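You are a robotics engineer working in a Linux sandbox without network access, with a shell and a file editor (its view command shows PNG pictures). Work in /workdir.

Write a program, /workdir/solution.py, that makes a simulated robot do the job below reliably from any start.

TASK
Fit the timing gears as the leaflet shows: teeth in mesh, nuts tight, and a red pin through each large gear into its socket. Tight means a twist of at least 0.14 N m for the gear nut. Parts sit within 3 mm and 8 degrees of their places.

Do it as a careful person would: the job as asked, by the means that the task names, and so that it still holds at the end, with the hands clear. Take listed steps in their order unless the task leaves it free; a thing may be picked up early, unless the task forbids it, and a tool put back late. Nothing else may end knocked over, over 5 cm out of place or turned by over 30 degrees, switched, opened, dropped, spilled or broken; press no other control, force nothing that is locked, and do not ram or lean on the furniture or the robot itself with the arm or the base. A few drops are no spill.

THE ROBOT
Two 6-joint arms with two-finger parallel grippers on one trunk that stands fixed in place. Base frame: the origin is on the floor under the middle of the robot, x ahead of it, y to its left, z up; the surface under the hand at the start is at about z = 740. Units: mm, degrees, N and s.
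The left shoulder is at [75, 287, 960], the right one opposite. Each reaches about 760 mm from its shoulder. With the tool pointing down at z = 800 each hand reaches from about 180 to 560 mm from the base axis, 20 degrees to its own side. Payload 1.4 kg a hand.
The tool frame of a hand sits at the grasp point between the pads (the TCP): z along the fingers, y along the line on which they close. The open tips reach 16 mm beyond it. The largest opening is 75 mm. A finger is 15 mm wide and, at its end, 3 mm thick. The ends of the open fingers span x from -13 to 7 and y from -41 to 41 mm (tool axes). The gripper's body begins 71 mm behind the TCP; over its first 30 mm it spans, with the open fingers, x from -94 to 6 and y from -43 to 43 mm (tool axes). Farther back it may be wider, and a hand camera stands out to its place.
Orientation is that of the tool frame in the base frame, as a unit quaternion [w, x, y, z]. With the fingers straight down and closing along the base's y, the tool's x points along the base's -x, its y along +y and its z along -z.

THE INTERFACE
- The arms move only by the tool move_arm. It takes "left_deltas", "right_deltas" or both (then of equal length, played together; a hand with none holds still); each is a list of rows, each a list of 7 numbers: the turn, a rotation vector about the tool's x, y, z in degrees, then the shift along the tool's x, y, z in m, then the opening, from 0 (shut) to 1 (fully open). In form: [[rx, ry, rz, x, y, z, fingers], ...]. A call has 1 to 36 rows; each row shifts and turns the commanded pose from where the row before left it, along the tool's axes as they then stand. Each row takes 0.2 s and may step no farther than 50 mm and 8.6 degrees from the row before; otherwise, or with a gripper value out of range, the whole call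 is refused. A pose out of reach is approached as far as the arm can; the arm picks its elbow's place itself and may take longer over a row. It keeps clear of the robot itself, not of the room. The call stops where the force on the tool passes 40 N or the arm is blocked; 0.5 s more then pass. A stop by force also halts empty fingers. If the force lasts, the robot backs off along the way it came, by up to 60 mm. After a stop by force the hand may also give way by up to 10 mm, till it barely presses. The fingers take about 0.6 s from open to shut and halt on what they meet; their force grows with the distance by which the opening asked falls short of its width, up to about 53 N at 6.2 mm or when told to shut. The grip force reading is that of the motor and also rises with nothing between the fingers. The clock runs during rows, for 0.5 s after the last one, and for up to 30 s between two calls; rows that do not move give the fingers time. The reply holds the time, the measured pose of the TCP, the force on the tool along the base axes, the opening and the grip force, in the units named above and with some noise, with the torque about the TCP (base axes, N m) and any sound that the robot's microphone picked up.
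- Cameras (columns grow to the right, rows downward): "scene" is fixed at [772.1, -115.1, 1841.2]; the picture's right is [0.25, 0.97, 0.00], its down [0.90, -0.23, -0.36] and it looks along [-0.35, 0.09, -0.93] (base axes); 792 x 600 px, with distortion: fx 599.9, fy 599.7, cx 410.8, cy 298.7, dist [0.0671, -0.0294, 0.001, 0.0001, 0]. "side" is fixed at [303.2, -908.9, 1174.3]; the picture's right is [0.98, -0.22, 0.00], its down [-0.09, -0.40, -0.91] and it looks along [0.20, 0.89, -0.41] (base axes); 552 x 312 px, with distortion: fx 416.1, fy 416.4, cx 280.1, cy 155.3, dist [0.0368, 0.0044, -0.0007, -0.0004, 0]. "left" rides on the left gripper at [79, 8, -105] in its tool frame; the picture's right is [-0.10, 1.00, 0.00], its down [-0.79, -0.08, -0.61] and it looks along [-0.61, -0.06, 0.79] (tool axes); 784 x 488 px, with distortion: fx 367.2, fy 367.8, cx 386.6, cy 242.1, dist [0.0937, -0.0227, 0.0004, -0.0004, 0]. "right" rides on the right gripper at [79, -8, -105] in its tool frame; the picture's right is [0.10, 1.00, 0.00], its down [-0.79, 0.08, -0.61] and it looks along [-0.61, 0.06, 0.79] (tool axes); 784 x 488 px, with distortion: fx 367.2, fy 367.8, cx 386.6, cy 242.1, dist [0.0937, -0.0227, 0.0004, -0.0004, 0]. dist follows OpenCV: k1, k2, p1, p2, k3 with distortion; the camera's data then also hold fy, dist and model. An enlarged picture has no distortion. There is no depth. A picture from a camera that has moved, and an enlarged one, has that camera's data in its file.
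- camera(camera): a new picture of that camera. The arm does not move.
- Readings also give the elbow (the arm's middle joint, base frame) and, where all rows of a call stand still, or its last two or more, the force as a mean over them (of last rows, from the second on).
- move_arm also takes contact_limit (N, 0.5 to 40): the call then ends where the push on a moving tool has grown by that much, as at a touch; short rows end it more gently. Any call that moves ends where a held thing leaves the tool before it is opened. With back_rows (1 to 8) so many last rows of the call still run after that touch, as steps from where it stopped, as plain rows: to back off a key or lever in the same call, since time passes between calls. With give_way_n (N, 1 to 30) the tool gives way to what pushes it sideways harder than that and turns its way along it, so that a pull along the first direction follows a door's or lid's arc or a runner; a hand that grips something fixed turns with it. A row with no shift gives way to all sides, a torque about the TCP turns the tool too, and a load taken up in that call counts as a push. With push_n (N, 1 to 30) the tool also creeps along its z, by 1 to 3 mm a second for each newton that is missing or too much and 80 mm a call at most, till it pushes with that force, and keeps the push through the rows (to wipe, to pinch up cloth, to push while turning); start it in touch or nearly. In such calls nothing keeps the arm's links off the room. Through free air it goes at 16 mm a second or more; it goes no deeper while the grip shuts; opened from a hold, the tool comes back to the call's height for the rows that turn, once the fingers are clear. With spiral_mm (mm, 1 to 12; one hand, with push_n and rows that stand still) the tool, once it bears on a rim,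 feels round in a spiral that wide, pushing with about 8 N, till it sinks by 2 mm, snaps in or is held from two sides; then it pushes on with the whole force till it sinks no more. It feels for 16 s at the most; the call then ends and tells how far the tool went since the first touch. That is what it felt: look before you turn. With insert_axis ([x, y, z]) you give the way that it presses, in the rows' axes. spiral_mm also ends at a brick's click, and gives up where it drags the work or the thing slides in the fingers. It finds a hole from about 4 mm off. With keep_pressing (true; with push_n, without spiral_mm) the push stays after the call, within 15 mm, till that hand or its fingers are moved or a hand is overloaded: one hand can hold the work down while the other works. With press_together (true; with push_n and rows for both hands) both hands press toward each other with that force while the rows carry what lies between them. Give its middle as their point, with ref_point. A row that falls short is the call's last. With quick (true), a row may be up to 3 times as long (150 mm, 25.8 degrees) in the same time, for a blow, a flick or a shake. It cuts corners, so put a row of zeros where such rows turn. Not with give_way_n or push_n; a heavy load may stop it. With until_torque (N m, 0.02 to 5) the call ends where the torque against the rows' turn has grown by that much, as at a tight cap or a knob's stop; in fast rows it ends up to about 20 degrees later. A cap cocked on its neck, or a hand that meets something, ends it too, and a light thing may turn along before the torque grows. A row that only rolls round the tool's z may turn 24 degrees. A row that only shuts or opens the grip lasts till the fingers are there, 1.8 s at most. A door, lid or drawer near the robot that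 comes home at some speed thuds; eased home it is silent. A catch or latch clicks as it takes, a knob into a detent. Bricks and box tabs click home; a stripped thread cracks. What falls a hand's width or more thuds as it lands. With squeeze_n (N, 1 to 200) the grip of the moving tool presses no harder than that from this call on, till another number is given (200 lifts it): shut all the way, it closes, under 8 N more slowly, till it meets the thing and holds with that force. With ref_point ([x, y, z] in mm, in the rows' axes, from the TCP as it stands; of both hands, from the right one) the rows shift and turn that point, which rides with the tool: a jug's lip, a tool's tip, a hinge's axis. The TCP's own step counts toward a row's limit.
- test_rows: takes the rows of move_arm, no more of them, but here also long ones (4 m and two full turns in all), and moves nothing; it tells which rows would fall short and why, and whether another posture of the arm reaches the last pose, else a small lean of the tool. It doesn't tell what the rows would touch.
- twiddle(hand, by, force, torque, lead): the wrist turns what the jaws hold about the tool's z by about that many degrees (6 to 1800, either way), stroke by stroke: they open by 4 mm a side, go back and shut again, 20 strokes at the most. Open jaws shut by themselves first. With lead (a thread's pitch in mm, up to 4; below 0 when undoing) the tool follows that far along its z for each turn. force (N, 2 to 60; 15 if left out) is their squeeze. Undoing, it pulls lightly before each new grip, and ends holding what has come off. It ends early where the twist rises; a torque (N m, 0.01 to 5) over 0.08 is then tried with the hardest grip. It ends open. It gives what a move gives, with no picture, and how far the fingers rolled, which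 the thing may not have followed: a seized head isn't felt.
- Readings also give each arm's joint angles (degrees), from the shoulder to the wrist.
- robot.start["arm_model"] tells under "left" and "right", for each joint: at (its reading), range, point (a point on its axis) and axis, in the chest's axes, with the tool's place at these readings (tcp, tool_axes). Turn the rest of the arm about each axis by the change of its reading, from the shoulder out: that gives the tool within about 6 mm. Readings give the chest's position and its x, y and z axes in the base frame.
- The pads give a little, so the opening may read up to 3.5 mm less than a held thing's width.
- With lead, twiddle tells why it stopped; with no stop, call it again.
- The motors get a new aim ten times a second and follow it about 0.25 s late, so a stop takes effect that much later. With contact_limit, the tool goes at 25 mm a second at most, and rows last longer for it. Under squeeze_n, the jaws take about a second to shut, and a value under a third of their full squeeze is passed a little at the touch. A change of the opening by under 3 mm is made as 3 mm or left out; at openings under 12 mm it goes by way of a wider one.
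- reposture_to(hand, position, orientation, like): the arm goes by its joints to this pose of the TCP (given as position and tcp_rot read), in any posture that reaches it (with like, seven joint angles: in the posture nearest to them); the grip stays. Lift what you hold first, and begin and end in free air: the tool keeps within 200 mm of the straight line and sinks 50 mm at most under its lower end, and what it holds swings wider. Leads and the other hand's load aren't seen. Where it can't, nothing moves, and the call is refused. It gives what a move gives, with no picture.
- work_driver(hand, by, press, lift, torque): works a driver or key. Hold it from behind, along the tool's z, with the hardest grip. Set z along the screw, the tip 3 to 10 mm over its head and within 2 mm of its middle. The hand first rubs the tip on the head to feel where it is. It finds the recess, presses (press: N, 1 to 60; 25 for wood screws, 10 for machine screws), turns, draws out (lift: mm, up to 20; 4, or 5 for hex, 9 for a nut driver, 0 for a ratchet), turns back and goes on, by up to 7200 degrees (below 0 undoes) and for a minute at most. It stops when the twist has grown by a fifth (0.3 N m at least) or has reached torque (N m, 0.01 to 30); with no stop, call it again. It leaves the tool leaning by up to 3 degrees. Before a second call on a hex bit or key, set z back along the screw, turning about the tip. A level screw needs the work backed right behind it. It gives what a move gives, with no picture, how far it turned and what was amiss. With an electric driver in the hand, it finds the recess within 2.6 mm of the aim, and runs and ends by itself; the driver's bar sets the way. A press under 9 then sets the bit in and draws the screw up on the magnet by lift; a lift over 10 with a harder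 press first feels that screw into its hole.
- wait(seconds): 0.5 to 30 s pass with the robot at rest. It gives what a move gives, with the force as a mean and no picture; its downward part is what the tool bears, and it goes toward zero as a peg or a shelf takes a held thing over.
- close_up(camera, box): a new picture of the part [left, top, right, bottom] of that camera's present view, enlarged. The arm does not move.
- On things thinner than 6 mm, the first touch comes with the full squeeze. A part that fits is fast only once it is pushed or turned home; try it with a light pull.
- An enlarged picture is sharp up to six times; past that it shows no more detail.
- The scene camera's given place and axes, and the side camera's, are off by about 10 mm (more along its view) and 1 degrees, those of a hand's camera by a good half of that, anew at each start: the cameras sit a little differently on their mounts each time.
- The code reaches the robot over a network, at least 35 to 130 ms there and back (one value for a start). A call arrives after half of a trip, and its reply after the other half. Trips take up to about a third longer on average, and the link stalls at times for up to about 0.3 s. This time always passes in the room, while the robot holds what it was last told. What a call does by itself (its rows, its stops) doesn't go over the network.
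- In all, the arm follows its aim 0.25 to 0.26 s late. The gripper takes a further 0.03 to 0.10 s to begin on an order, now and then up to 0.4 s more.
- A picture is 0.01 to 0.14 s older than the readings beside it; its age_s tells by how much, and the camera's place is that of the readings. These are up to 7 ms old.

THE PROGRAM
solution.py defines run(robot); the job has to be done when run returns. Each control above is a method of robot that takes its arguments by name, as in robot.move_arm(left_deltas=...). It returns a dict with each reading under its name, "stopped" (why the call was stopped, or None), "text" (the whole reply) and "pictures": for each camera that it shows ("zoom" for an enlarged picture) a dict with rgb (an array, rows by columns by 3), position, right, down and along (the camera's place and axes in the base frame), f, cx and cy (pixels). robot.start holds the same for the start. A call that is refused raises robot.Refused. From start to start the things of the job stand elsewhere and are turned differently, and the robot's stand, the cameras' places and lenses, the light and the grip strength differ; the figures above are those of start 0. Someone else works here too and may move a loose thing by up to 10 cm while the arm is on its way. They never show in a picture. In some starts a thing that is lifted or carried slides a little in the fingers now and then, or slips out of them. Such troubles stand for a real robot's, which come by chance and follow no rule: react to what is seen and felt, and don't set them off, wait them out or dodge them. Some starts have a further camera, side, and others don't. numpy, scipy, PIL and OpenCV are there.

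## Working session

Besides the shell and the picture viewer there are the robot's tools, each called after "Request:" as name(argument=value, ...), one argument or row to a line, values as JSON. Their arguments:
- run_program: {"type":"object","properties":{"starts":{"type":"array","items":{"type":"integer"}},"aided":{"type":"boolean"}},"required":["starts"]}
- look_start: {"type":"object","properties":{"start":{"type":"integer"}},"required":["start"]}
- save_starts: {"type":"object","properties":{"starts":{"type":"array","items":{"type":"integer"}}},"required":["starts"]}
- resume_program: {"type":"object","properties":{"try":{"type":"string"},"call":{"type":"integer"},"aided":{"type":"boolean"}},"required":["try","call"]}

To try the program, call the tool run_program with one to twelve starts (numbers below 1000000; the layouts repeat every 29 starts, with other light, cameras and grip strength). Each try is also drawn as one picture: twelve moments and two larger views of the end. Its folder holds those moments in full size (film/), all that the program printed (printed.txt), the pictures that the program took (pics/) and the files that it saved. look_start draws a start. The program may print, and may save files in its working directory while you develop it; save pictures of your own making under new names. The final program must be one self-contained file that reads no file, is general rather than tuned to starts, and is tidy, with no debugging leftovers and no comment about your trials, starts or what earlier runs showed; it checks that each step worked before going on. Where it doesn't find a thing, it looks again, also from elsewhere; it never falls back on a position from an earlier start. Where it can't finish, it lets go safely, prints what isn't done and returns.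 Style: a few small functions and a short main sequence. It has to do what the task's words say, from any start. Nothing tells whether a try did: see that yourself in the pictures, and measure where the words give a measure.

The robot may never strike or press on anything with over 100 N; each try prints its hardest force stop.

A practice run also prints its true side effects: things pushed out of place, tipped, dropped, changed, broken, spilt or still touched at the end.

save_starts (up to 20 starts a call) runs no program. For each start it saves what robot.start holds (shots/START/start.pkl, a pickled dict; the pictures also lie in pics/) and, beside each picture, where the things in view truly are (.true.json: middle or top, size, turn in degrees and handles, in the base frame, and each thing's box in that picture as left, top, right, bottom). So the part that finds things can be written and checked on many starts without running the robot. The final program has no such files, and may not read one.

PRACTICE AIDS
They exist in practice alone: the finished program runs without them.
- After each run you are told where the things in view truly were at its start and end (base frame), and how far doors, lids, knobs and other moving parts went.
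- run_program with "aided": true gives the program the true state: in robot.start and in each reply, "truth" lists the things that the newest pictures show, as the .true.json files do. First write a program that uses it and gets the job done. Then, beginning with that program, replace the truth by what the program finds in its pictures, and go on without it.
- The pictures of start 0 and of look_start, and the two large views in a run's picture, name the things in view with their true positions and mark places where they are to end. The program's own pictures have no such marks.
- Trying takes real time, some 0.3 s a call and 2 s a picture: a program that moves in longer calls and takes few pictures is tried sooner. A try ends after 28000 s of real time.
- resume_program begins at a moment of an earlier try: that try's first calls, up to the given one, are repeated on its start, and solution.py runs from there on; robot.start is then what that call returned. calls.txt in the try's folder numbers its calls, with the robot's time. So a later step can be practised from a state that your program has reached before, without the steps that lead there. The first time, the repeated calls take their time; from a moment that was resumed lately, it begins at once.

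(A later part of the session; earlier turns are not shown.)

```bash
cd /workdir && cat src/i_skills.py src/j_steps.py
```

```text
# ---------------------------------------------------------------- moving and handling

PARK = np.array([-70.0, -25, 100, 70, 90, 0])


def rise(arm):
    """Goes straight up to carrying height."""
    lack = CARRY - arm.lowest(arm.tool())
    if lack > 6:
        arm.go(shift(lack * Z) @ arm.tool())


def swing(arm, goal):
    """Goes to these readings without sinking on the way, and turns round the base where the hand is drawn in."""
    for _ in range(3):
        rise(arm)
        start, ends = arm.q, [arm.chain(q)[0] for q in (arm.q, goal)]
        outward = norm(ends[1][:2, 3] - arm.root[:2]) > norm(ends[0][:2, 3] - arm.root[:2])
        via = np.r_[goal[0], start[1:]] if outward else np.r_[start[0], goal[1:]]
        path = arm.sweep(start, via) + arm.sweep(via, goal) if abs(goal[0] - start[0]) > 10 else arm.sweep(start, goal)
        floor, poses = min(map(arm.lowest, ends)), [arm.chain(q)[0] for q in path]
        if arm.follow([np.clip(arm.solve(shift(max(floor - arm.lowest(T), 0) * Z) @ T), *LIMITS) for T in poses]):
            return
        check_grip(arm)
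    raise Trouble('the arm is held up')


def park(arm):
    if abs(arm.q - PARK).max() > 5:
        swing(arm, PARK)


def travel(bench, arm, T, opening=None):
    """Parks the other arm, and brings this one to T."""
    for other in bench.arms:
        if other is not arm:
            park(other)
    rise(arm)
    arm.opening = arm.opening if opening is None else opening
    swing(arm, arm.readings_for(T))


def hover(bench, arm, T, opening=None):
    """Brings the arm to carrying height straight above T."""
    travel(bench, arm, shift((CARRY + 2 - arm.lowest(T)) * Z) @ T, opening)


def see_case(bench, arm, at=(0, 0), radius=110):
    """Corrects what is known of the arm's pose by a look at the case."""
    view = arm.look(apply(bench.case, [0.6 * at[0], 0.6 * at[1], 25]), radius)
    for hull in arm.part.hulls() if arm.part else ():
        view.cover(apply(inv(arm.eye()) @ arm.hold, hull))
    return arm.locate(view, CASE, [bench.case], FIXED, bench.rings()[len(CASE.rings):])[0] >= GOOD_FIT


def calibrate(bench, arm):
    """Learns where the arm's camera sits from the fingers, and the joints' errors from views of the case."""
    for opening in (75, 30):
        arm.grip(opening)
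        view = arm.look(apply(arm.tool(), 5 * Z), 45)
        view.covered[:] = 0
        arm.locate(view, finger_outline(arm.width), [np.eye(4)], FIXED, held=True)
    good = 0
    for turn, pitch, height in (35, 15, 150), (-35, 15, 130), (0, 30, 110), (0, 5, 100), (15, 20, 170), (-15, 20, 170):
        T = vantage(bench, arm, bench.case[:3, 3] + 20 * Z, turn, pitch, height)
        if T is not None:
            travel(bench, arm, T, 75)
            good += see_case(bench, arm, radius=150)
        if good == 4:
            return
    if good < 2:
        raise Trouble(f"the {arm.name} hand's camera doesn't find the case")


def check_grip(arm):
    if arm.part and not -3.5 < arm.width - arm.part.kind.width < 2.5:
        raise Trouble(f'the {arm.part.kind.name} is not in the grip')


def see_held(bench, arm):
    """Looks how the part lies in the hand."""
    check_grip(arm)
    kind, fits = arm.part.kind, []
    view = arm.look(apply(arm.held(), kind.height / 2 * Z), max(kind.radius, kind.height / 2) + 14)
    for sigma in (1.5, 0.4, 1.5, 1, 2, 1), (5, 1, 5, 2, 10, 2):
        fits.append(arm.locate(view, kind.shape, [arm.hold], sigma, bench.rings(), held=True))
        if fits[-1][0] > 0.7:
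            break
    score, hold = max(fits, key=lambda fit: fit[0])
    if score < GOOD_FIT:
        raise Trouble(f'the {kind.name} has shifted in the grip')
    arm.hold = hold


def grasp_part(bench, arm, part, grasp):
    """Comes down from above the part and shuts the fingers on it."""
    arm.go(shift((part.kind.height - part.kind.pinch + 8) * Z) @ part.T @ grasp)
    inspect_loose(bench, arm, part, 2)
    arm.go(part.T @ grasp, 8)
    arm.settle(part.T @ grasp, 1.2)
    arm.grip(0, 4)
    arm.part, arm.hold = part, inv(grasp)
    if part.kind is NUT and tilt_of(part.T) < 60:
        arm.hold = arm.hold @ upright((0, 0, 0), wrap(yaw_of(grasp), NUT.period))
    check_grip(arm)


def pick_up(bench, part, goals):
    """Lifts a part, for one of the goals or for a stop on the way there: (arm, goal, direct)."""
    for across in (4, 2):
        arm, grasp, goal, direct = plan_move(bench, part, goals)
        hover(bench, arm, part.T @ grasp, part.kind.width + OPEN_TO_TAKE)
        inspect_loose(bench, arm, part, across)
    grasp_part(bench, arm, part, grasp)
    arm.load = part.kind.weight
    rise(arm)
    see_held(bench, arm)
    return arm, goal, direct


def over(arm, goal, z):
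    """The tool's pose with the held part at height z over its goal."""
    return shift((z - goal[2, 3]) * Z) @ goal @ inv(arm.hold)


def press(arm, poses, force):
    """Leads the tool through these poses in contact, bearing down with a force."""
    path, start, arm.load = [], arm.tool(), -force
    for T in poses:
        path, start = path + arm.line(start, T, 3, 2), T
    done = arm.follow(path, free=False, rest=1)
    check_grip(arm)
    return done


def let_go(arm):
    """Takes the load off, opens the fingers a little and rises."""
    if arm.part:
        arm.part.T = arm.held()
    arm.load = 0
    arm.follow([arm.q], free=False)
    arm.grip(min(arm.width + 1 + OPEN_TO_LEAVE, 75))
    arm.part = None
    rise(arm)


def set_down(bench, arm, goal):
    """Puts the held part down on the table."""
    part = arm.part
    hover(bench, arm, goal @ inv(arm.hold))
    with suppress(Trouble):
        see_held(bench, arm)
    arm.go(over(arm, goal, goal[2, 3] + 8))
    press(arm, [over(arm, goal, goal[2, 3] - 1.5)], 0.5)
    let_go(arm)
    part.T = shift((part.T[:3, 3] - goal[:3, 3]) * [1, 1, 0]) @ goal


def carry(bench, part, goals):
    """Ends with the part in a hand, which can put it down at one of the goals: (arm, goal)."""
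    for _ in range(4):
        arm, goal, direct = pick_up(bench, part, goals)
        if direct:
            return arm, goal
        set_down(bench, arm, goal)
    raise Trouble(f'the {part.kind.name} is out of reach')


def bring(bench, kind, goals):
    """Brings a loose part of this kind, the brightest first, above one of the goals on the case: (arm, goal)."""
    if bench.missing(kind) and (kind is LARGE or all(part.kind is not kind for part in bench.loose)):
        raise Trouble(f'a {kind.name} is not to be found')
    part = max((part for part in bench.loose if part.kind is kind), key=lambda part: part.shade * (kind is LARGE))
    if tilt_of(part.T) > 60:
        set_down(bench, *carry(bench, part, resting_poses(bench, part, np.eye(4))))
    arm, goal = carry(bench, part, goals)
    if effort(arm, goal, inv(arm.hold)[None])[0] > 25:
        cost, _, goal = best_goal(bench, arm, part, inv(arm.hold)[None], goals)
        if cost == np.inf:
            raise Trouble(f'the {kind.name} has shifted in the grip')
    hover(bench, arm, goal @ inv(arm.hold))
    see_held(bench, arm)
    see_case(bench, arm, apply(inv(bench.case), goal[:3, 3]))
    return arm, goal


def height_seen(bench, arm, goal):
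    """The height of the held part, after a look at it and at the case."""
    see_held(bench, arm)
    see_case(bench, arm, apply(inv(bench.case), goal[:3, 3]))
    return arm.held()[2, 3]


def feel_in(arm):
    """Lets the hand feel round for the hole under it."""
    arm.load = 0
    arm.follow([arm.q], free=False)
    arm.send(arm.rest(3), push_n=5, spiral_mm=4, insert_axis=[float(v) for v in -arm.order[2, :3]])


def enter(bench, arm, goal, rim, within):
    """Takes the held part down past a rim, aiming that closely, and feeling for the way in where it rests on it."""
    for _ in range(3):
        arm.load = arm.part.kind.weight
        arm.go(over(arm, goal, rim + 4), 8)
        height_seen(bench, arm, goal)
        arm.settle(over(arm, goal, rim + 3), within)
        press(arm, [over(arm, goal, rim - 5)], 1.5)
        if arm.held()[2, 3] < rim - 3.5 or height_seen(bench, arm, goal) < rim - 2.5:
            return
        feel_in(arm)
        if height_seen(bench, arm, goal) < rim - 2.5:
            return
    raise Trouble(f"the {arm.part.kind.name} doesn't go in")


def drive_home(bench, arm, goal):
    """Presses the held part down to its goal, rocking it and bearing down harder for as long as it sticks."""
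    for force, rock in (1.5, 0), (2, 3), (3, 7), (7, 4), (13, 4), (20, 4), (26, 4), (32, 4):
        turns = (0, rock, -rock, 0) if rock else (0,)
        press(arm, [goal @ upright(-Z, turn) @ inv(arm.hold) for turn in turns], force)
        if force > 3:
            press(arm, [goal @ inv(arm.hold)], 2)
        if height_seen(bench, arm, goal) < goal[2, 3] + 1.2:
            return
    raise Trouble(f"the {arm.part.kind.name} doesn't go home")


def see_fitted(bench, arm, part):
    """Looks at a part on the case, and returns its pose in the case's frame."""
    see_case(bench, arm, apply(inv(bench.case), part.T[:3, 3]))
    inspect(bench, arm, part, (0.4, 2.5, 1))
    return inv(bench.case) @ part.T


def leave(bench, arm, name, seat, leeway=1.5):
    """Lets go of the part and makes sure that it sits on its seat."""
    part = arm.part
    let_go(arm)
    part.T = upright(seat, yaw_of(part.T))
    see_fitted(bench, arm, part)
    if norm(part.T[:3, 3] - seat) > leeway or tilt_of(part.T) > 5:
        raise Trouble(f"the {part.kind.name} doesn't sit in its place")
    part.T = upright((*seat[:2], part.T[2, 3]), yaw_of(part.T))
    bench.loose.remove(part)
    bench.fitted[name] = part


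def free_hands(bench):
    """Puts down what the hands hold, opens them and parks the arms."""
    for arm in bench.arms:
        part, arm.load = arm.part, 0
        if part in bench.loose and arm.width > 5:
            with suppress(Trouble):
                rise(arm)
                places = resting_poses(bench, part, stance_of(part.kind, arm.held()))
                cost, _, goal = best_goal(bench, arm, part, inv(arm.hold)[None], places)
                if cost < np.inf:
                    set_down(bench, arm, goal)
        if arm.opening == 0:
            let_go(arm)
        park(arm)


# ---------------------------------------------------------------- the steps

def search(bench):
    """Finds the case and the parts; what the scene camera doesn't show, the hands' cameras look for."""
    survey(bench)
    if bench.case is None:
        raise Trouble('the timing case is not to be found')
    for arm, spot in itertools.product(bench.arms, itertools.product((330, 500, 670), (0, 200, 400, 600))):
        if not any(map(bench.missing, KINDS)):
            break
        point = np.array([spot[0], spot[1] * arm.side, 0])
        T = vantage(bench, arm, point, 0, 0, 200)
        if T is not None:
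            travel(bench, arm, T, 75)
            find_parts(bench, TopView(arm, [point], 150))


def get_ready(bench):
    free_hands(bench)
    search(bench)
    for arm in bench.arms:
        calibrate(bench, arm)


def fit_on_stud(bench, kind, stud, yaws):
    """Pushes a gear or the bush down its stud, and returns (arm, seat)."""
    arm, goal = bring(bench, kind, bench.seats(STUDS[stud], BOSS, yaws))
    enter(bench, arm, goal, STUD_TIP, 1.5)
    enter(bench, arm, goal, SHOULDER, 1.0)
    drive_home(bench, arm, goal)
    return arm, goal[:3, 3]


def fit_bush(bench):
    arm, seat = fit_on_stud(bench, BUSH, 'idler', range(0, 360, 10))
    leave(bench, arm, 'bush', seat)


def timing_error(bench, stud):
    """By how much a large gear is turned past where its hole lies over its socket."""
    return wrap(yaw_of(inv(bench.case) @ bench.fitted[stud].T) - bearing(np.subtract(SOCKETS[stud], STUDS[stud])))


def meshing_yaws(bench, stud, mate):
    """The turns of a gear at which its teeth fit between those of a fitted one."""
    way, gear = bearing(np.subtract(STUDS[stud], STUDS[mate])), bench.fitted[mate]
    phase = (way - yaw_of(inv(bench.case) @ gear.T)) / gear.kind.period
    return way + 180 + np.arange(0, 359, GEARS[stud].period) + (phase - 0.5) * GEARS[stud].period


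def fit_gear(bench, stud):
    """Fits a gear in mesh; the large ones have their holes over their sockets at the same time."""
    mate = {'cam': None, 'idler': 'cam'}.get(stud, 'idler')
    yaws = meshing_yaws(bench, stud, mate) if mate else None
    if stud in SOCKETS:
        aim = bearing(np.subtract(SOCKETS[stud], STUDS[stud]))
        yaws = [min(yaws, key=lambda yaw: abs(wrap(yaw - aim - timing_error(bench, 'cam')))) if mate else aim]
    arm, seat = fit_on_stud(bench, GEARS[stud], stud, yaws)
    leave(bench, arm, stud, seat)
    see_gears(bench, arm)
    if stud == 'pump' and abs(timing_error(bench, 'pump') - timing_error(bench, 'cam')) > LARGE.period / 2:
        bench.loose.append(bench.fitted.pop('pump'))
        raise Trouble('the pump gear is out by a tooth')


def see_gears(bench, arm):
    """Notes how the fitted gears are turned."""
    T = vantage(bench, arm, bench.case[:3, 3] + 25 * Z, 0, 5, 120)
    if T is not None:
        travel(bench, arm, T, 75)
    see_case(bench, arm, radius=150)
    for stud in ('cam', 'idler', 'pump'):
        if stud in bench.fitted:
            inspect(bench, arm, bench.fitted[stud], (0.3, 0.5, 0.3))


def fit_washer(bench, stud):
    """The fingertips reach below the washer, so it is let go just over the hub."""
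    arm, goal = bring(bench, WASHER, bench.seats(STUDS[stud], SHOULDER + 5))
    enter(bench, arm, goal, STUD_TIP, 1.0)
    press(arm, [goal @ inv(arm.hold)], 0.5)
    leave(bench, arm, f'{stud} washer', goal[:3, 3] - 5 * Z)


def start_nut(bench, stud):
    arm, goal = bring(bench, NUT, bench.seats(STUDS[stud], THREAD_START))
    enter(bench, arm, goal, STUD_TIP, 0.8)
    press(arm, [goal @ upright(-Z) @ inv(arm.hold)], 3)
    leave(bench, arm, f'{stud} nut', goal[:3, 3], 2.5)


def arc(arm, nut, pitch, yaw, stride):
    """A path round the nut's axis to this yaw of the tool."""
    start = yaw + wrap(yaw_of(arm.tool()) - yaw + 1, 360) - 1
    middle = bearing(nut.T[:3, 3] - arm.root)
    start = middle + wrap(start - middle)
    yaws = np.linspace(start, yaw, int(abs(yaw - start) / stride) + 2)[1:]
    return [arm.readings_for(shift(nut.T[:3, 3]) @ grasp_pose(NUT.pinch, yaw, pitch)) for yaw in yaws]


def stroke(arm, nut, pitch, first, last, stride, torque):
    """Grips the nut by its flats and turns it clockwise till the torque: (how far it turned, whether it resisted)."""
    start = first + 5 - (first + 5 - yaw_of(nut.T)) % NUT.period
    arm.follow(arc(arm, nut, pitch, start, 7.5))
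    arm.grip(0)
    gripped, arm.load = abs(arm.width - NUT.width + 0.5) < 2.5, -2
    resisted = gripped and not arm.follow(arc(arm, nut, pitch, last - 5, stride), free=False, until_torque=torque)
    turned = (start - yaw_of(arm.tool()) + 30) % 360 - 30
    nut.T = shift(-turned / 360 * THREAD_PITCH * Z) @ nut.T @ upright((0, 0, 0), -turned)
    arm.load = 0
    arm.follow([arm.q], free=False)
    arm.grip(31)
    return turned, resisted


def tighten_nut(bench, stud):
    """Runs the nut down stroke by stroke; it is tight once it is seen on its seat and withstands a slow, hard pull."""
    nut, seated = bench.fitted[f'{stud} nut'], False
    arm, pitch, first, last = plan_strokes(bench, nut)
    hover(bench, arm, shift(nut.T[:3, 3]) @ grasp_pose(NUT.pinch, first, pitch), 31)
    see_fitted(bench, arm, nut)
    arm.go(shift(nut.T[:3, 3]) @ grasp_pose(NUT.pinch, first, pitch), 8)
    for count in range(2 + 3000 // round(first - last)):
        turned, resisted = stroke(arm, nut, pitch, first, last, *((2.5, 0.5) if seated else (7.5, 0.3)))
        if count % 3 == 0 or resisted or turned < 30:
            nut.T = upright(bench.seats(STUDS[stud], see_fitted(bench, arm, nut)[2, 3])[0, :3, 3], yaw_of(nut.T))
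        if seated and resisted and turned < 30:
            return rise(arm)
        seated = resisted and nut.T[2, 3] < NUT_SEAT + 1
    raise Trouble("the nut doesn't come tight")


def time_gears(bench, stud):
    """Turns the gears by a large one's hub till its hole lies over its socket."""
    gear = bench.fitted[stud]
    arm = min(bench.arms, key=lambda arm: norm(gear.T[:3, 3] - arm.root))
    for _ in range(4):
        see_gears(bench, arm)
        if abs(timing_error(bench, stud)) < 2:
            return
        goal = gear.T @ upright((0, 0, 0), -timing_error(bench, stud))
        cost, grasp, _, arm = best_move(bench, gear, goal[None])
        if cost == np.inf:
            break
        hover(bench, arm, gear.T @ grasp, LARGE.width + OPEN_TO_TAKE)
        grasp_part(bench, arm, gear, grasp)
        press(arm, [arm.tool() @ inv(grasp) @ inv(gear.T) @ goal @ grasp], 0)
        let_go(arm)
    raise Trouble(f"the {stud} gear's hole doesn't come over its socket")


def fit_pin(bench, stud):
    """The pin is aimed at the gear's hole, and from there at the socket."""
    if 'cam pin' not in bench.fitted:
        time_gears(bench, stud)
    arm, goal = bring(bench, PIN, bench.seats(SOCKETS[stud], FLOOR))
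    inspect(bench, arm, bench.fitted[stud], (0.3, 0.5, 0.3))
    hole = apply(bench.fitted[stud].T, PIN_CIRCLE * X)
    enter(bench, arm, shift((hole - goal[:3, 3]) * [1, 1, 0]) @ goal, BOSS + FACE, 0.8)
    press(arm, [goal @ inv(arm.hold)], 3)
    if height_seen(bench, arm, goal) > SOCKET_TOP - 2:
        feel_in(arm)
    drive_home(bench, arm, goal)
    leave(bench, arm, f'{stud} pin', goal[:3, 3])


def attempt(bench, step, *arguments):
    """Does a step; where it goes wrong, clears the hands, looks at the bench again and tries anew."""
    for _ in range(5):
        with suppress(Trouble):
            return step(bench, *arguments)
        free_hands(bench)
        search(bench)
    return step(bench, *arguments)


STEPS = [(get_ready,), (fit_bush,), *((fit_gear, stud) for stud in STUDS), *((fit_washer, stud) for stud in STUDS),
         *((step, stud) for stud in STUDS for step in (start_nut, tighten_nut)), *((fit_pin, stud) for stud in SOCKETS)]


def run(robot):
    bench, steps = Bench(robot), list(STEPS)
    try:
        while steps:
            attempt(bench, *steps[0])
            del steps[0]
    except (Trouble, robot.Refused) as trouble:
        undone = [' '.join([step.__name__.replace('_', ' '), *arguments]) for step, *arguments in steps]
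        print(f'Stopped because {trouble}. Not done: {", ".join(undone)}.')
    with suppress(Trouble, robot.Refused):
        free_hands(bench)
```

```bash
cd /workdir && cat dev/wrap.py dev/skip.py tools/build.sh tools/rp.py tools/plan_test.py; ls tools runs shots | head -120
```

```text
# ======================= DEV =======================
import pickle, time, os, traceback
np.set_printoptions(suppress=True, precision=2, linewidth=220)
LOG = []; DEV = dict(depth=0, n=0, t=0, bench=None, step=0, fits={})
class Rec:
    def __init__(s, robot): s.r = robot; s.start = robot.start; s.Refused = robot.Refused
    def __getattr__(s, name):
        if name.startswith('__') or name == 'r': raise AttributeError(name)
        f = getattr(s.r, name)
        def g(**k):
            t = time.time(); r = f(**k); DEV['n'] += 1; s.last = r; DEV['t'] = r.get('t', DEV['t'])
            LOG.append((name, '', k, {**r, 'pictures': {n: {a: b for a, b in p.items() if a != 'rgb'} for n, p in r.get('pictures', {}).items()}}, time.time() - t))
            if name != 'close_up':
                tail = [l for l in r['text'].split('\n') if ':' not in l[:32] or 'sound' in l or 'stopped' in l]
                tail = [l for l in tail if l.strip() and 'joints allow' not in l]
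                if tail: say('!!', ' / '.join(tail)[:260])
            return r
        return g
def say(*a):
    with open('log.txt', 'a') as f: print('[%d t%.0f]' % (DEV['n'], DEV['t']), ' ' * DEV['depth'], *a, file=f)
def brief(a):
    if isinstance(a, Part): return a.kind.name + '@' + brief(a.T)
    if isinstance(a, (Camera, Kind)): return a.name
    if isinstance(a, np.ndarray) and a.shape == (4, 4): return '(%.1f %.1f %.1f y%.1f t%.1f)' % (*a[:3, 3], wrap(yaw_of(a)), tilt_of(a))
    if isinstance(a, (float, np.floating)): return '%.2f' % a
    if isinstance(a, tuple): return '(' + ' '.join(map(brief, a)) + ')'
    if isinstance(a, (str, int, bool, np.bool_)): return str(a)
    return ''
def rel(T): return brief(inv(DEV['bench'].case) @ T)
def traced(name, after=None, before=False):
    f = globals()[name]
    def g(*a, **k):
        if before: say('>', name, *map(brief, a)); DEV['depth'] += 1
        try: r = f(*a, **k)
        except Trouble as e:
            if not hasattr(e, 'told'): e.told = 1; say('TROUBLE in', name, e)
            raise
        finally: DEV['depth'] -= before
        if after: say(name, after(r, *a))
        return r
    g.__name__ = name; globals()[name] = g
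def axis(arm, goal):
    H = arm.held(); return 'off %s z %.1f tilt %s yaw %.1f' % ((H - goal)[:2, 3], H[2, 3], np.degrees(H[:2, 2]), wrap(yaw_of(H) - yaw_of(goal)))
traced('inspect', lambda r, b, c, p, s, *g: '%s %s %.2f%s' % (c.name, brief(p), r, ' case:' + rel(p.T) if gap(p.middle(), b.tray()) < 0 else ''))
traced('plan_move', lambda r, b, p, g: '%s pick %s goal %s tool %s direct %s' % (r[0].name, brief(p.T @ r[1]), brief(r[2]), brief(r[2] @ r[1]), r[3]))
traced('plan_strokes', lambda r, *a: brief(tuple(r)))
traced('height_seen', lambda r, b, arm, goal: axis(arm, goal))
traced('press', lambda r, arm, poses, force: '%s %s at %s F %s' % (force, r, rel(arm.held()), arm.robot.last[arm.name + '_wrist_force']))
traced('grasp_part', lambda r, b, arm, p, g: 'width %.1f off %s' % (arm.width, twist(inv(p.T @ g) @ arm.tool())))
traced('stroke', lambda r, arm, nut, *a: '%s %s z %.1f tip %s' % (brief(r), a[3:], nut.T[2, 3], apply(arm.tool(), 16 * Z) - nut.T[:3, 3]))
traced('survey', lambda r, b: 'missing %s clutter %d places %d shades %s' % ([(k.name, b.missing(k)) for k in KINDS if b.missing(k)], len(b.clutter), (b.places[:, 2] > 40).sum(), [round(p.shade, 2) for p in b.parts() if p.kind is LARGE]), True)
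traced('see_gears', lambda r, b, a: 'timing %s' % [round(timing_error(b, s), 1) for s in SOCKETS if s in b.fitted])
traced('calibrate', lambda r, b, a: '%s base %s zero %s mount %s' % (a.name, a.x[BASE], a.x[ZERO], a.x[MOUNT]), True)
for _n in 'enter drive_home leave set_down free_hands feel_in bring search time_gears'.split(): traced(_n, None, True)
for _n in 'swing check_grip see_held'.split(): traced(_n)
_locate = Camera.locate
def _locate_told(cam, view, shape, guesses, sigma, rings=(), held=False):
    before = cam.tool() if isinstance(cam, Arm) else cam.pose(); DEV['best'] = None
    s, T = _locate(cam, view, shape, guesses, sigma, rings, held)
    after = cam.tool() if isinstance(cam, Arm) else cam.pose()
    if shape is CASE: say('case %s %.2f innov %s' % (cam.name, s, (after - before)[:3, 3]))
    elif held: say('held %.2f moved %s' % (s, np.r_[apply(T, shape.points.mean(0)) - apply(guesses[0], shape.points.mean(0)), twist(T @ inv(guesses[0]))[3:]]))
    elif s < GOOD_FIT: say('poor fit %.2f' % s, brief(guesses[0]))
    _, out, screen = DEV['best']; n = DEV['n']; DEV['fits'][n] = DEV['fits'].get(n, 0) + 1
    if os.path.basename(os.path.dirname(os.getcwd())) == 'runs' or os.environ.get('OV'):
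        os.makedirs('ov', exist_ok=True)
        im = ((view.rgb / 255.) ** 0.7 * 255).astype(np.uint8); im[view.covered > 0, 2] //= 2
        P, nr = view.outline(shape, out[1], screen)
        if len(P):
            uv = view.pixels(apply(out[1], P)); g, c = view.nearest_edges(uv, nr, 2)
            for u, ok in zip(uv, (abs(g) < 0.9) & (c > 0.5)): cv2.circle(im, tuple(int(a) for a in np.round(u * 16)), 18, (0, 255, 0) if ok else (255, 0, 255), -1, cv2.LINE_AA, 4)
        cv2.putText(im, '%d %.2f' % (n, out[0]), (5, 25), 0, 0.8, (255, 255, 0), 2); cv2.imwrite('ov/%04d_%d.jpg' % (n, DEV['fits'][n]), im[..., ::-1], [1, 80])
    return s, T
Camera.locate = _locate_told
_fit = View.fit
def _fit_kept(view, shape, M, spread, screen):
    out = _fit(view, shape, M, spread, screen)
    if DEV.get('best') is None or out[0] > DEV['best'][0]: DEV['best'] = out[0], out, screen
    return out
View.fit = _fit_kept
def freeze(b):
    parts = b.parts(); ix = lambda p: None if p is None else parts.index(p)
    return dict(n=DEV['n'], step=DEV['step'], start=DEV['start'], parts=[(p.kind.name, {k: v for k, v in p.__dict__.items() if k != 'kind'}) for p in parts], loose=[ix(p) for p in b.loose], fitted={k: ix(p) for k, p in b.fitted.items()},
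                cams=[{k: ix(v) if k == 'part' else v for k, v in c.__dict__.items() if k not in ('robot', 'whole')} for c in (b.scene, *b.arms)], rest={k: v for k, v in b.__dict__.items() if k not in ('scene', 'arms', 'loose', 'fitted')})
def thaw(b, S):
    parts = [Part(next(k for k in KINDS if k.name == n), None) for n, d in S['parts']]
    for p, (n, d) in zip(parts, S['parts']): p.__dict__.update(d)
    b.loose = [parts[k] for k in S['loose']]; b.fitted = {k: parts[v] for k, v in S['fitted'].items()}; b.__dict__.update(S['rest'])
    for c, d in zip((b.scene, *b.arms), S['cams']): c.__dict__.update({k: parts[v] if k == 'part' and v is not None else v for k, v in d.items()})
_attempt = attempt
def attempt(bench, step, *a):
    S = freeze(bench); S['start'] = None
    pickle.dump(S, open('state_%02d.pkl' % DEV['step'], 'wb')); say('=====', DEV['step'], step.__name__, *a, 'real %.0f cpu %.0f' % (time.time() - DEV['t0'], time.process_time())); DEV['step'] += 1
    if step.__name__ in SKIP: return SKIP[step.__name__](bench, *a)
    def counted(*x):
        try: return step(*x)
        except Trouble as e: print('T%d[%d] %s' % (DEV['step'] - 1, DEV['n'], e)); say('FAILED', e); raise
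    return _attempt(bench, counted, *a)
SKIP = {}; RESUME = None; LAST = 99
_run, _Bench = run, Bench
def run(robot):
    global STEPS, Bench
    robot = Rec(robot); DEV['t0'] = time.time(); S = None
    if RESUME:
        folder, k = RESUME; S = pickle.load(open('/workdir/runs/%s/state_%02d.pkl' % (folder, k), 'rb')); robot.start = pickle.load(open('/workdir/runs/%s/start.pkl' % folder, 'rb')); DEV['n'], DEV['step'] = S['n'], k
    DEV['start'] = None; pickle.dump(robot.start, open('start.pkl', 'wb'))
    STEPS = STEPS[DEV['step']:LAST]
    def Bench(r):
        DEV['bench'] = b = _Bench(r)
        if S: thaw(b, S)
        return b
    try: _run(robot); say('END'); print('end', DEV['step'], 'calls', DEV['n'], 'real %.0f' % (time.time() - DEV['t0']))
    except Exception: say(traceback.format_exc()); print(traceback.format_exc()[-500:])
    finally: pickle.dump((robot.start, LOG), open('log.pkl', 'wb'))
SKIP['tighten_nut'] = lambda *a: None
#!/bin/bash
# build.sh UPTO devfiles... : src files up to that letter + dev files
cd /workdir; u=$1; shift
(for f in src/*.py; do b=$(basename $f); [[ ! ${b:0:1} > $u ]] && cat $f; done; for f in "$@"; do cat dev/$f; done) > solution.py
python3 -c "import ast;ast.parse(open('/workdir/solution.py').read())"
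# replay a run's replies through the present source, as far as the calls agree
import sys,os,glob,shutil
sys.path.insert(0,'/workdir/tools')
from replay import *
run=sys.argv[1]; extra=sys.argv[2:]
src=''.join(open(f).read() for f in sorted(glob.glob('/workdir/src/*.py')))+''.join(open('/workdir/dev/'+f).read() for f in ['wrap.py']+extra)
d='/tmp/rp_'+run; shutil.rmtree(d,ignore_errors=True); os.makedirs(d); open(d+'/s.py','w').write(src); os.environ['OV']='1'
G={'__name__':'sol'}; exec(compile(src,d+'/s.py','exec'),G); os.chdir(d); R=Replay(run)
try: G['run'](R)
except End as e: print('END',e)
from lib import *
NAMES={'cam':LARGE,'pump':LARGE,'idler':IDLER,'crank':CRANK,'bush':BUSH,'washer':WASHER,'nut':NUT,'pin':PIN}
class R: pass
def bench_of(i):
    r=R(); r.start=pickle.load(open(f'/workdir/shots/{i}/start.pkl','rb')); b=Bench(r); T=truth(i)
    for t in T:
        n=t['name'].split(); n=n[0] if n[1]=='gear' else n[1]; c=np.array(t['centre'])-[0,0,740]
        if n=='case': b.case=shift([c[0]+4.9,c[1]-1.9,0]); continue
        P=upright([*c[:2],t['foot_top_z'][0]-740],t['yaw']+30*(n=='nut'))
        if n=='washer': P=shift([*c[:2],12]) if t['tilt']<10 else about(c,rot(X,-31))@shift(c-2*Z)
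        if n=='pin' and t['tilt']>60: P=upright(c,t['yaw'])@pose(rot(Y,90),-26*X)
        p=Part(NAMES[n],P); p.shade=n=='cam'; b.loose.append(p)
    if b.case is None:
        w=[p.T for p in b.loose if p.kind is WASHER]; b.case=shift([w[0][0,3]+15,max(t[1,3] for t in w)+216,0])
    P=np.array([(x,y) for x in range(int(b.case[0,3])-190,int(b.case[0,3])+150,48) for y in range(-600,600,48)],float)
    b.places=np.c_[P,np.minimum(gap(P,b.rings()+b.tray()),P[:,0]-b.case[0,3]+235)]
    return b
def go(b,kind,key,goals):
    p=max((p for p in b.loose if p.kind is kind),key=lambda p:p.shade); out=''
    if tilt_of(p.T)>60:
        for k in range(4):
            arm,g,goal,direct=plan_move(b,p,resting_poses(b,p,np.eye(4))); out+='%s%d/%d^'%(arm.name[0],round(180-tilt_of(p.T@g)),round(180-tilt_of(goal@g))); p.T=goal
            if direct: break
    for k in range(4):
        try: arm,g,goal,direct=plan_move(b,p,goals)
        except Trouble: out+='FAIL'; goal=goals[0]; break
        out+='%s%d'%(arm.name[0],round(180-tilt_of(p.T@g)))+('' if direct else '>')
        p.T=goal
        if direct: break
    p.T=goal; b.loose.remove(p); b.fitted[key]=p; return out,p
if __name__=='__main__':
  for i in map(int,sys.argv[1:]):
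    b=bench_of(i); t=time.time(); o=[go(b,BUSH,'b',b.seats((0,0),BOSS))[0]]
    for s,y in (('cam',[66.3]),('idler',np.arange(23)*360/23),('pump',[-72.7]),('crank',np.arange(14)*360/14)): o.append(go(b,GEARS[s],s,b.seats(STUDS[s],BOSS,y))[0])
    o.append('|')
    for s in STUDS: x,p=go(b,WASHER,'w'+s,b.seats(STUDS[s],47.5)); p.T[2,3]=42.1; o.append(x)
    o.append('|')
    for s in STUDS:
        x,p=go(b,NUT,'n'+s,b.seats(STUDS[s],55.5)); a,pi,f,l=plan_strokes(b,p); p.T[2,3]=46.2; o.append(x+'(%s%d/%d)'%(a.name[0],pi,round(f-l)))
    o.append('|')
    for s in SOCKETS: o.append(go(b,PIN,'p'+s,b.seats(SOCKETS[s],8.1))[0])
    v=[vantage(b,a,b.case[:3,3]+20*Z,*k) for a in b.arms for k in ((35,15,150),(-35,15,130),(0,30,100),(0,5,100))]
    print(i,' '.join(o),[None if T is None else round(180-tilt_of(T)) for T in v],round(time.time()-t),flush=True)
runs:
003_start0
004_start0
005_start0
006_start0
007_start0
008_start0
009_start0
010_start0
011_start0
012_start0
013_start0
014_start0
015_start0
016_start0
016_start1
016_start2
016_start3
016_start4
016_start5
017_start0
018_start0
019_start0
020_start0
020_start2
020_start5

shots:
0
1
10
11
12
13
14
15
16
17
18
19
2
20
21
22
23
24
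25
26
27
28
3
4
5
6
7
8
9

tools:
ba0.py
ba1.py
ba2.pkl
ba2.py
ba3.py
build.sh
cal1.py
ex.py
fin1.py
fin2.py
lay.py
lib.py
mos.py
parts_fit.py
plan_test.py
replay.py
rim.py
rp.py
servo.py
servo2.py
servo3.py
t.py
t1.py
t2.py
t3.py
top.py
top2.py
```

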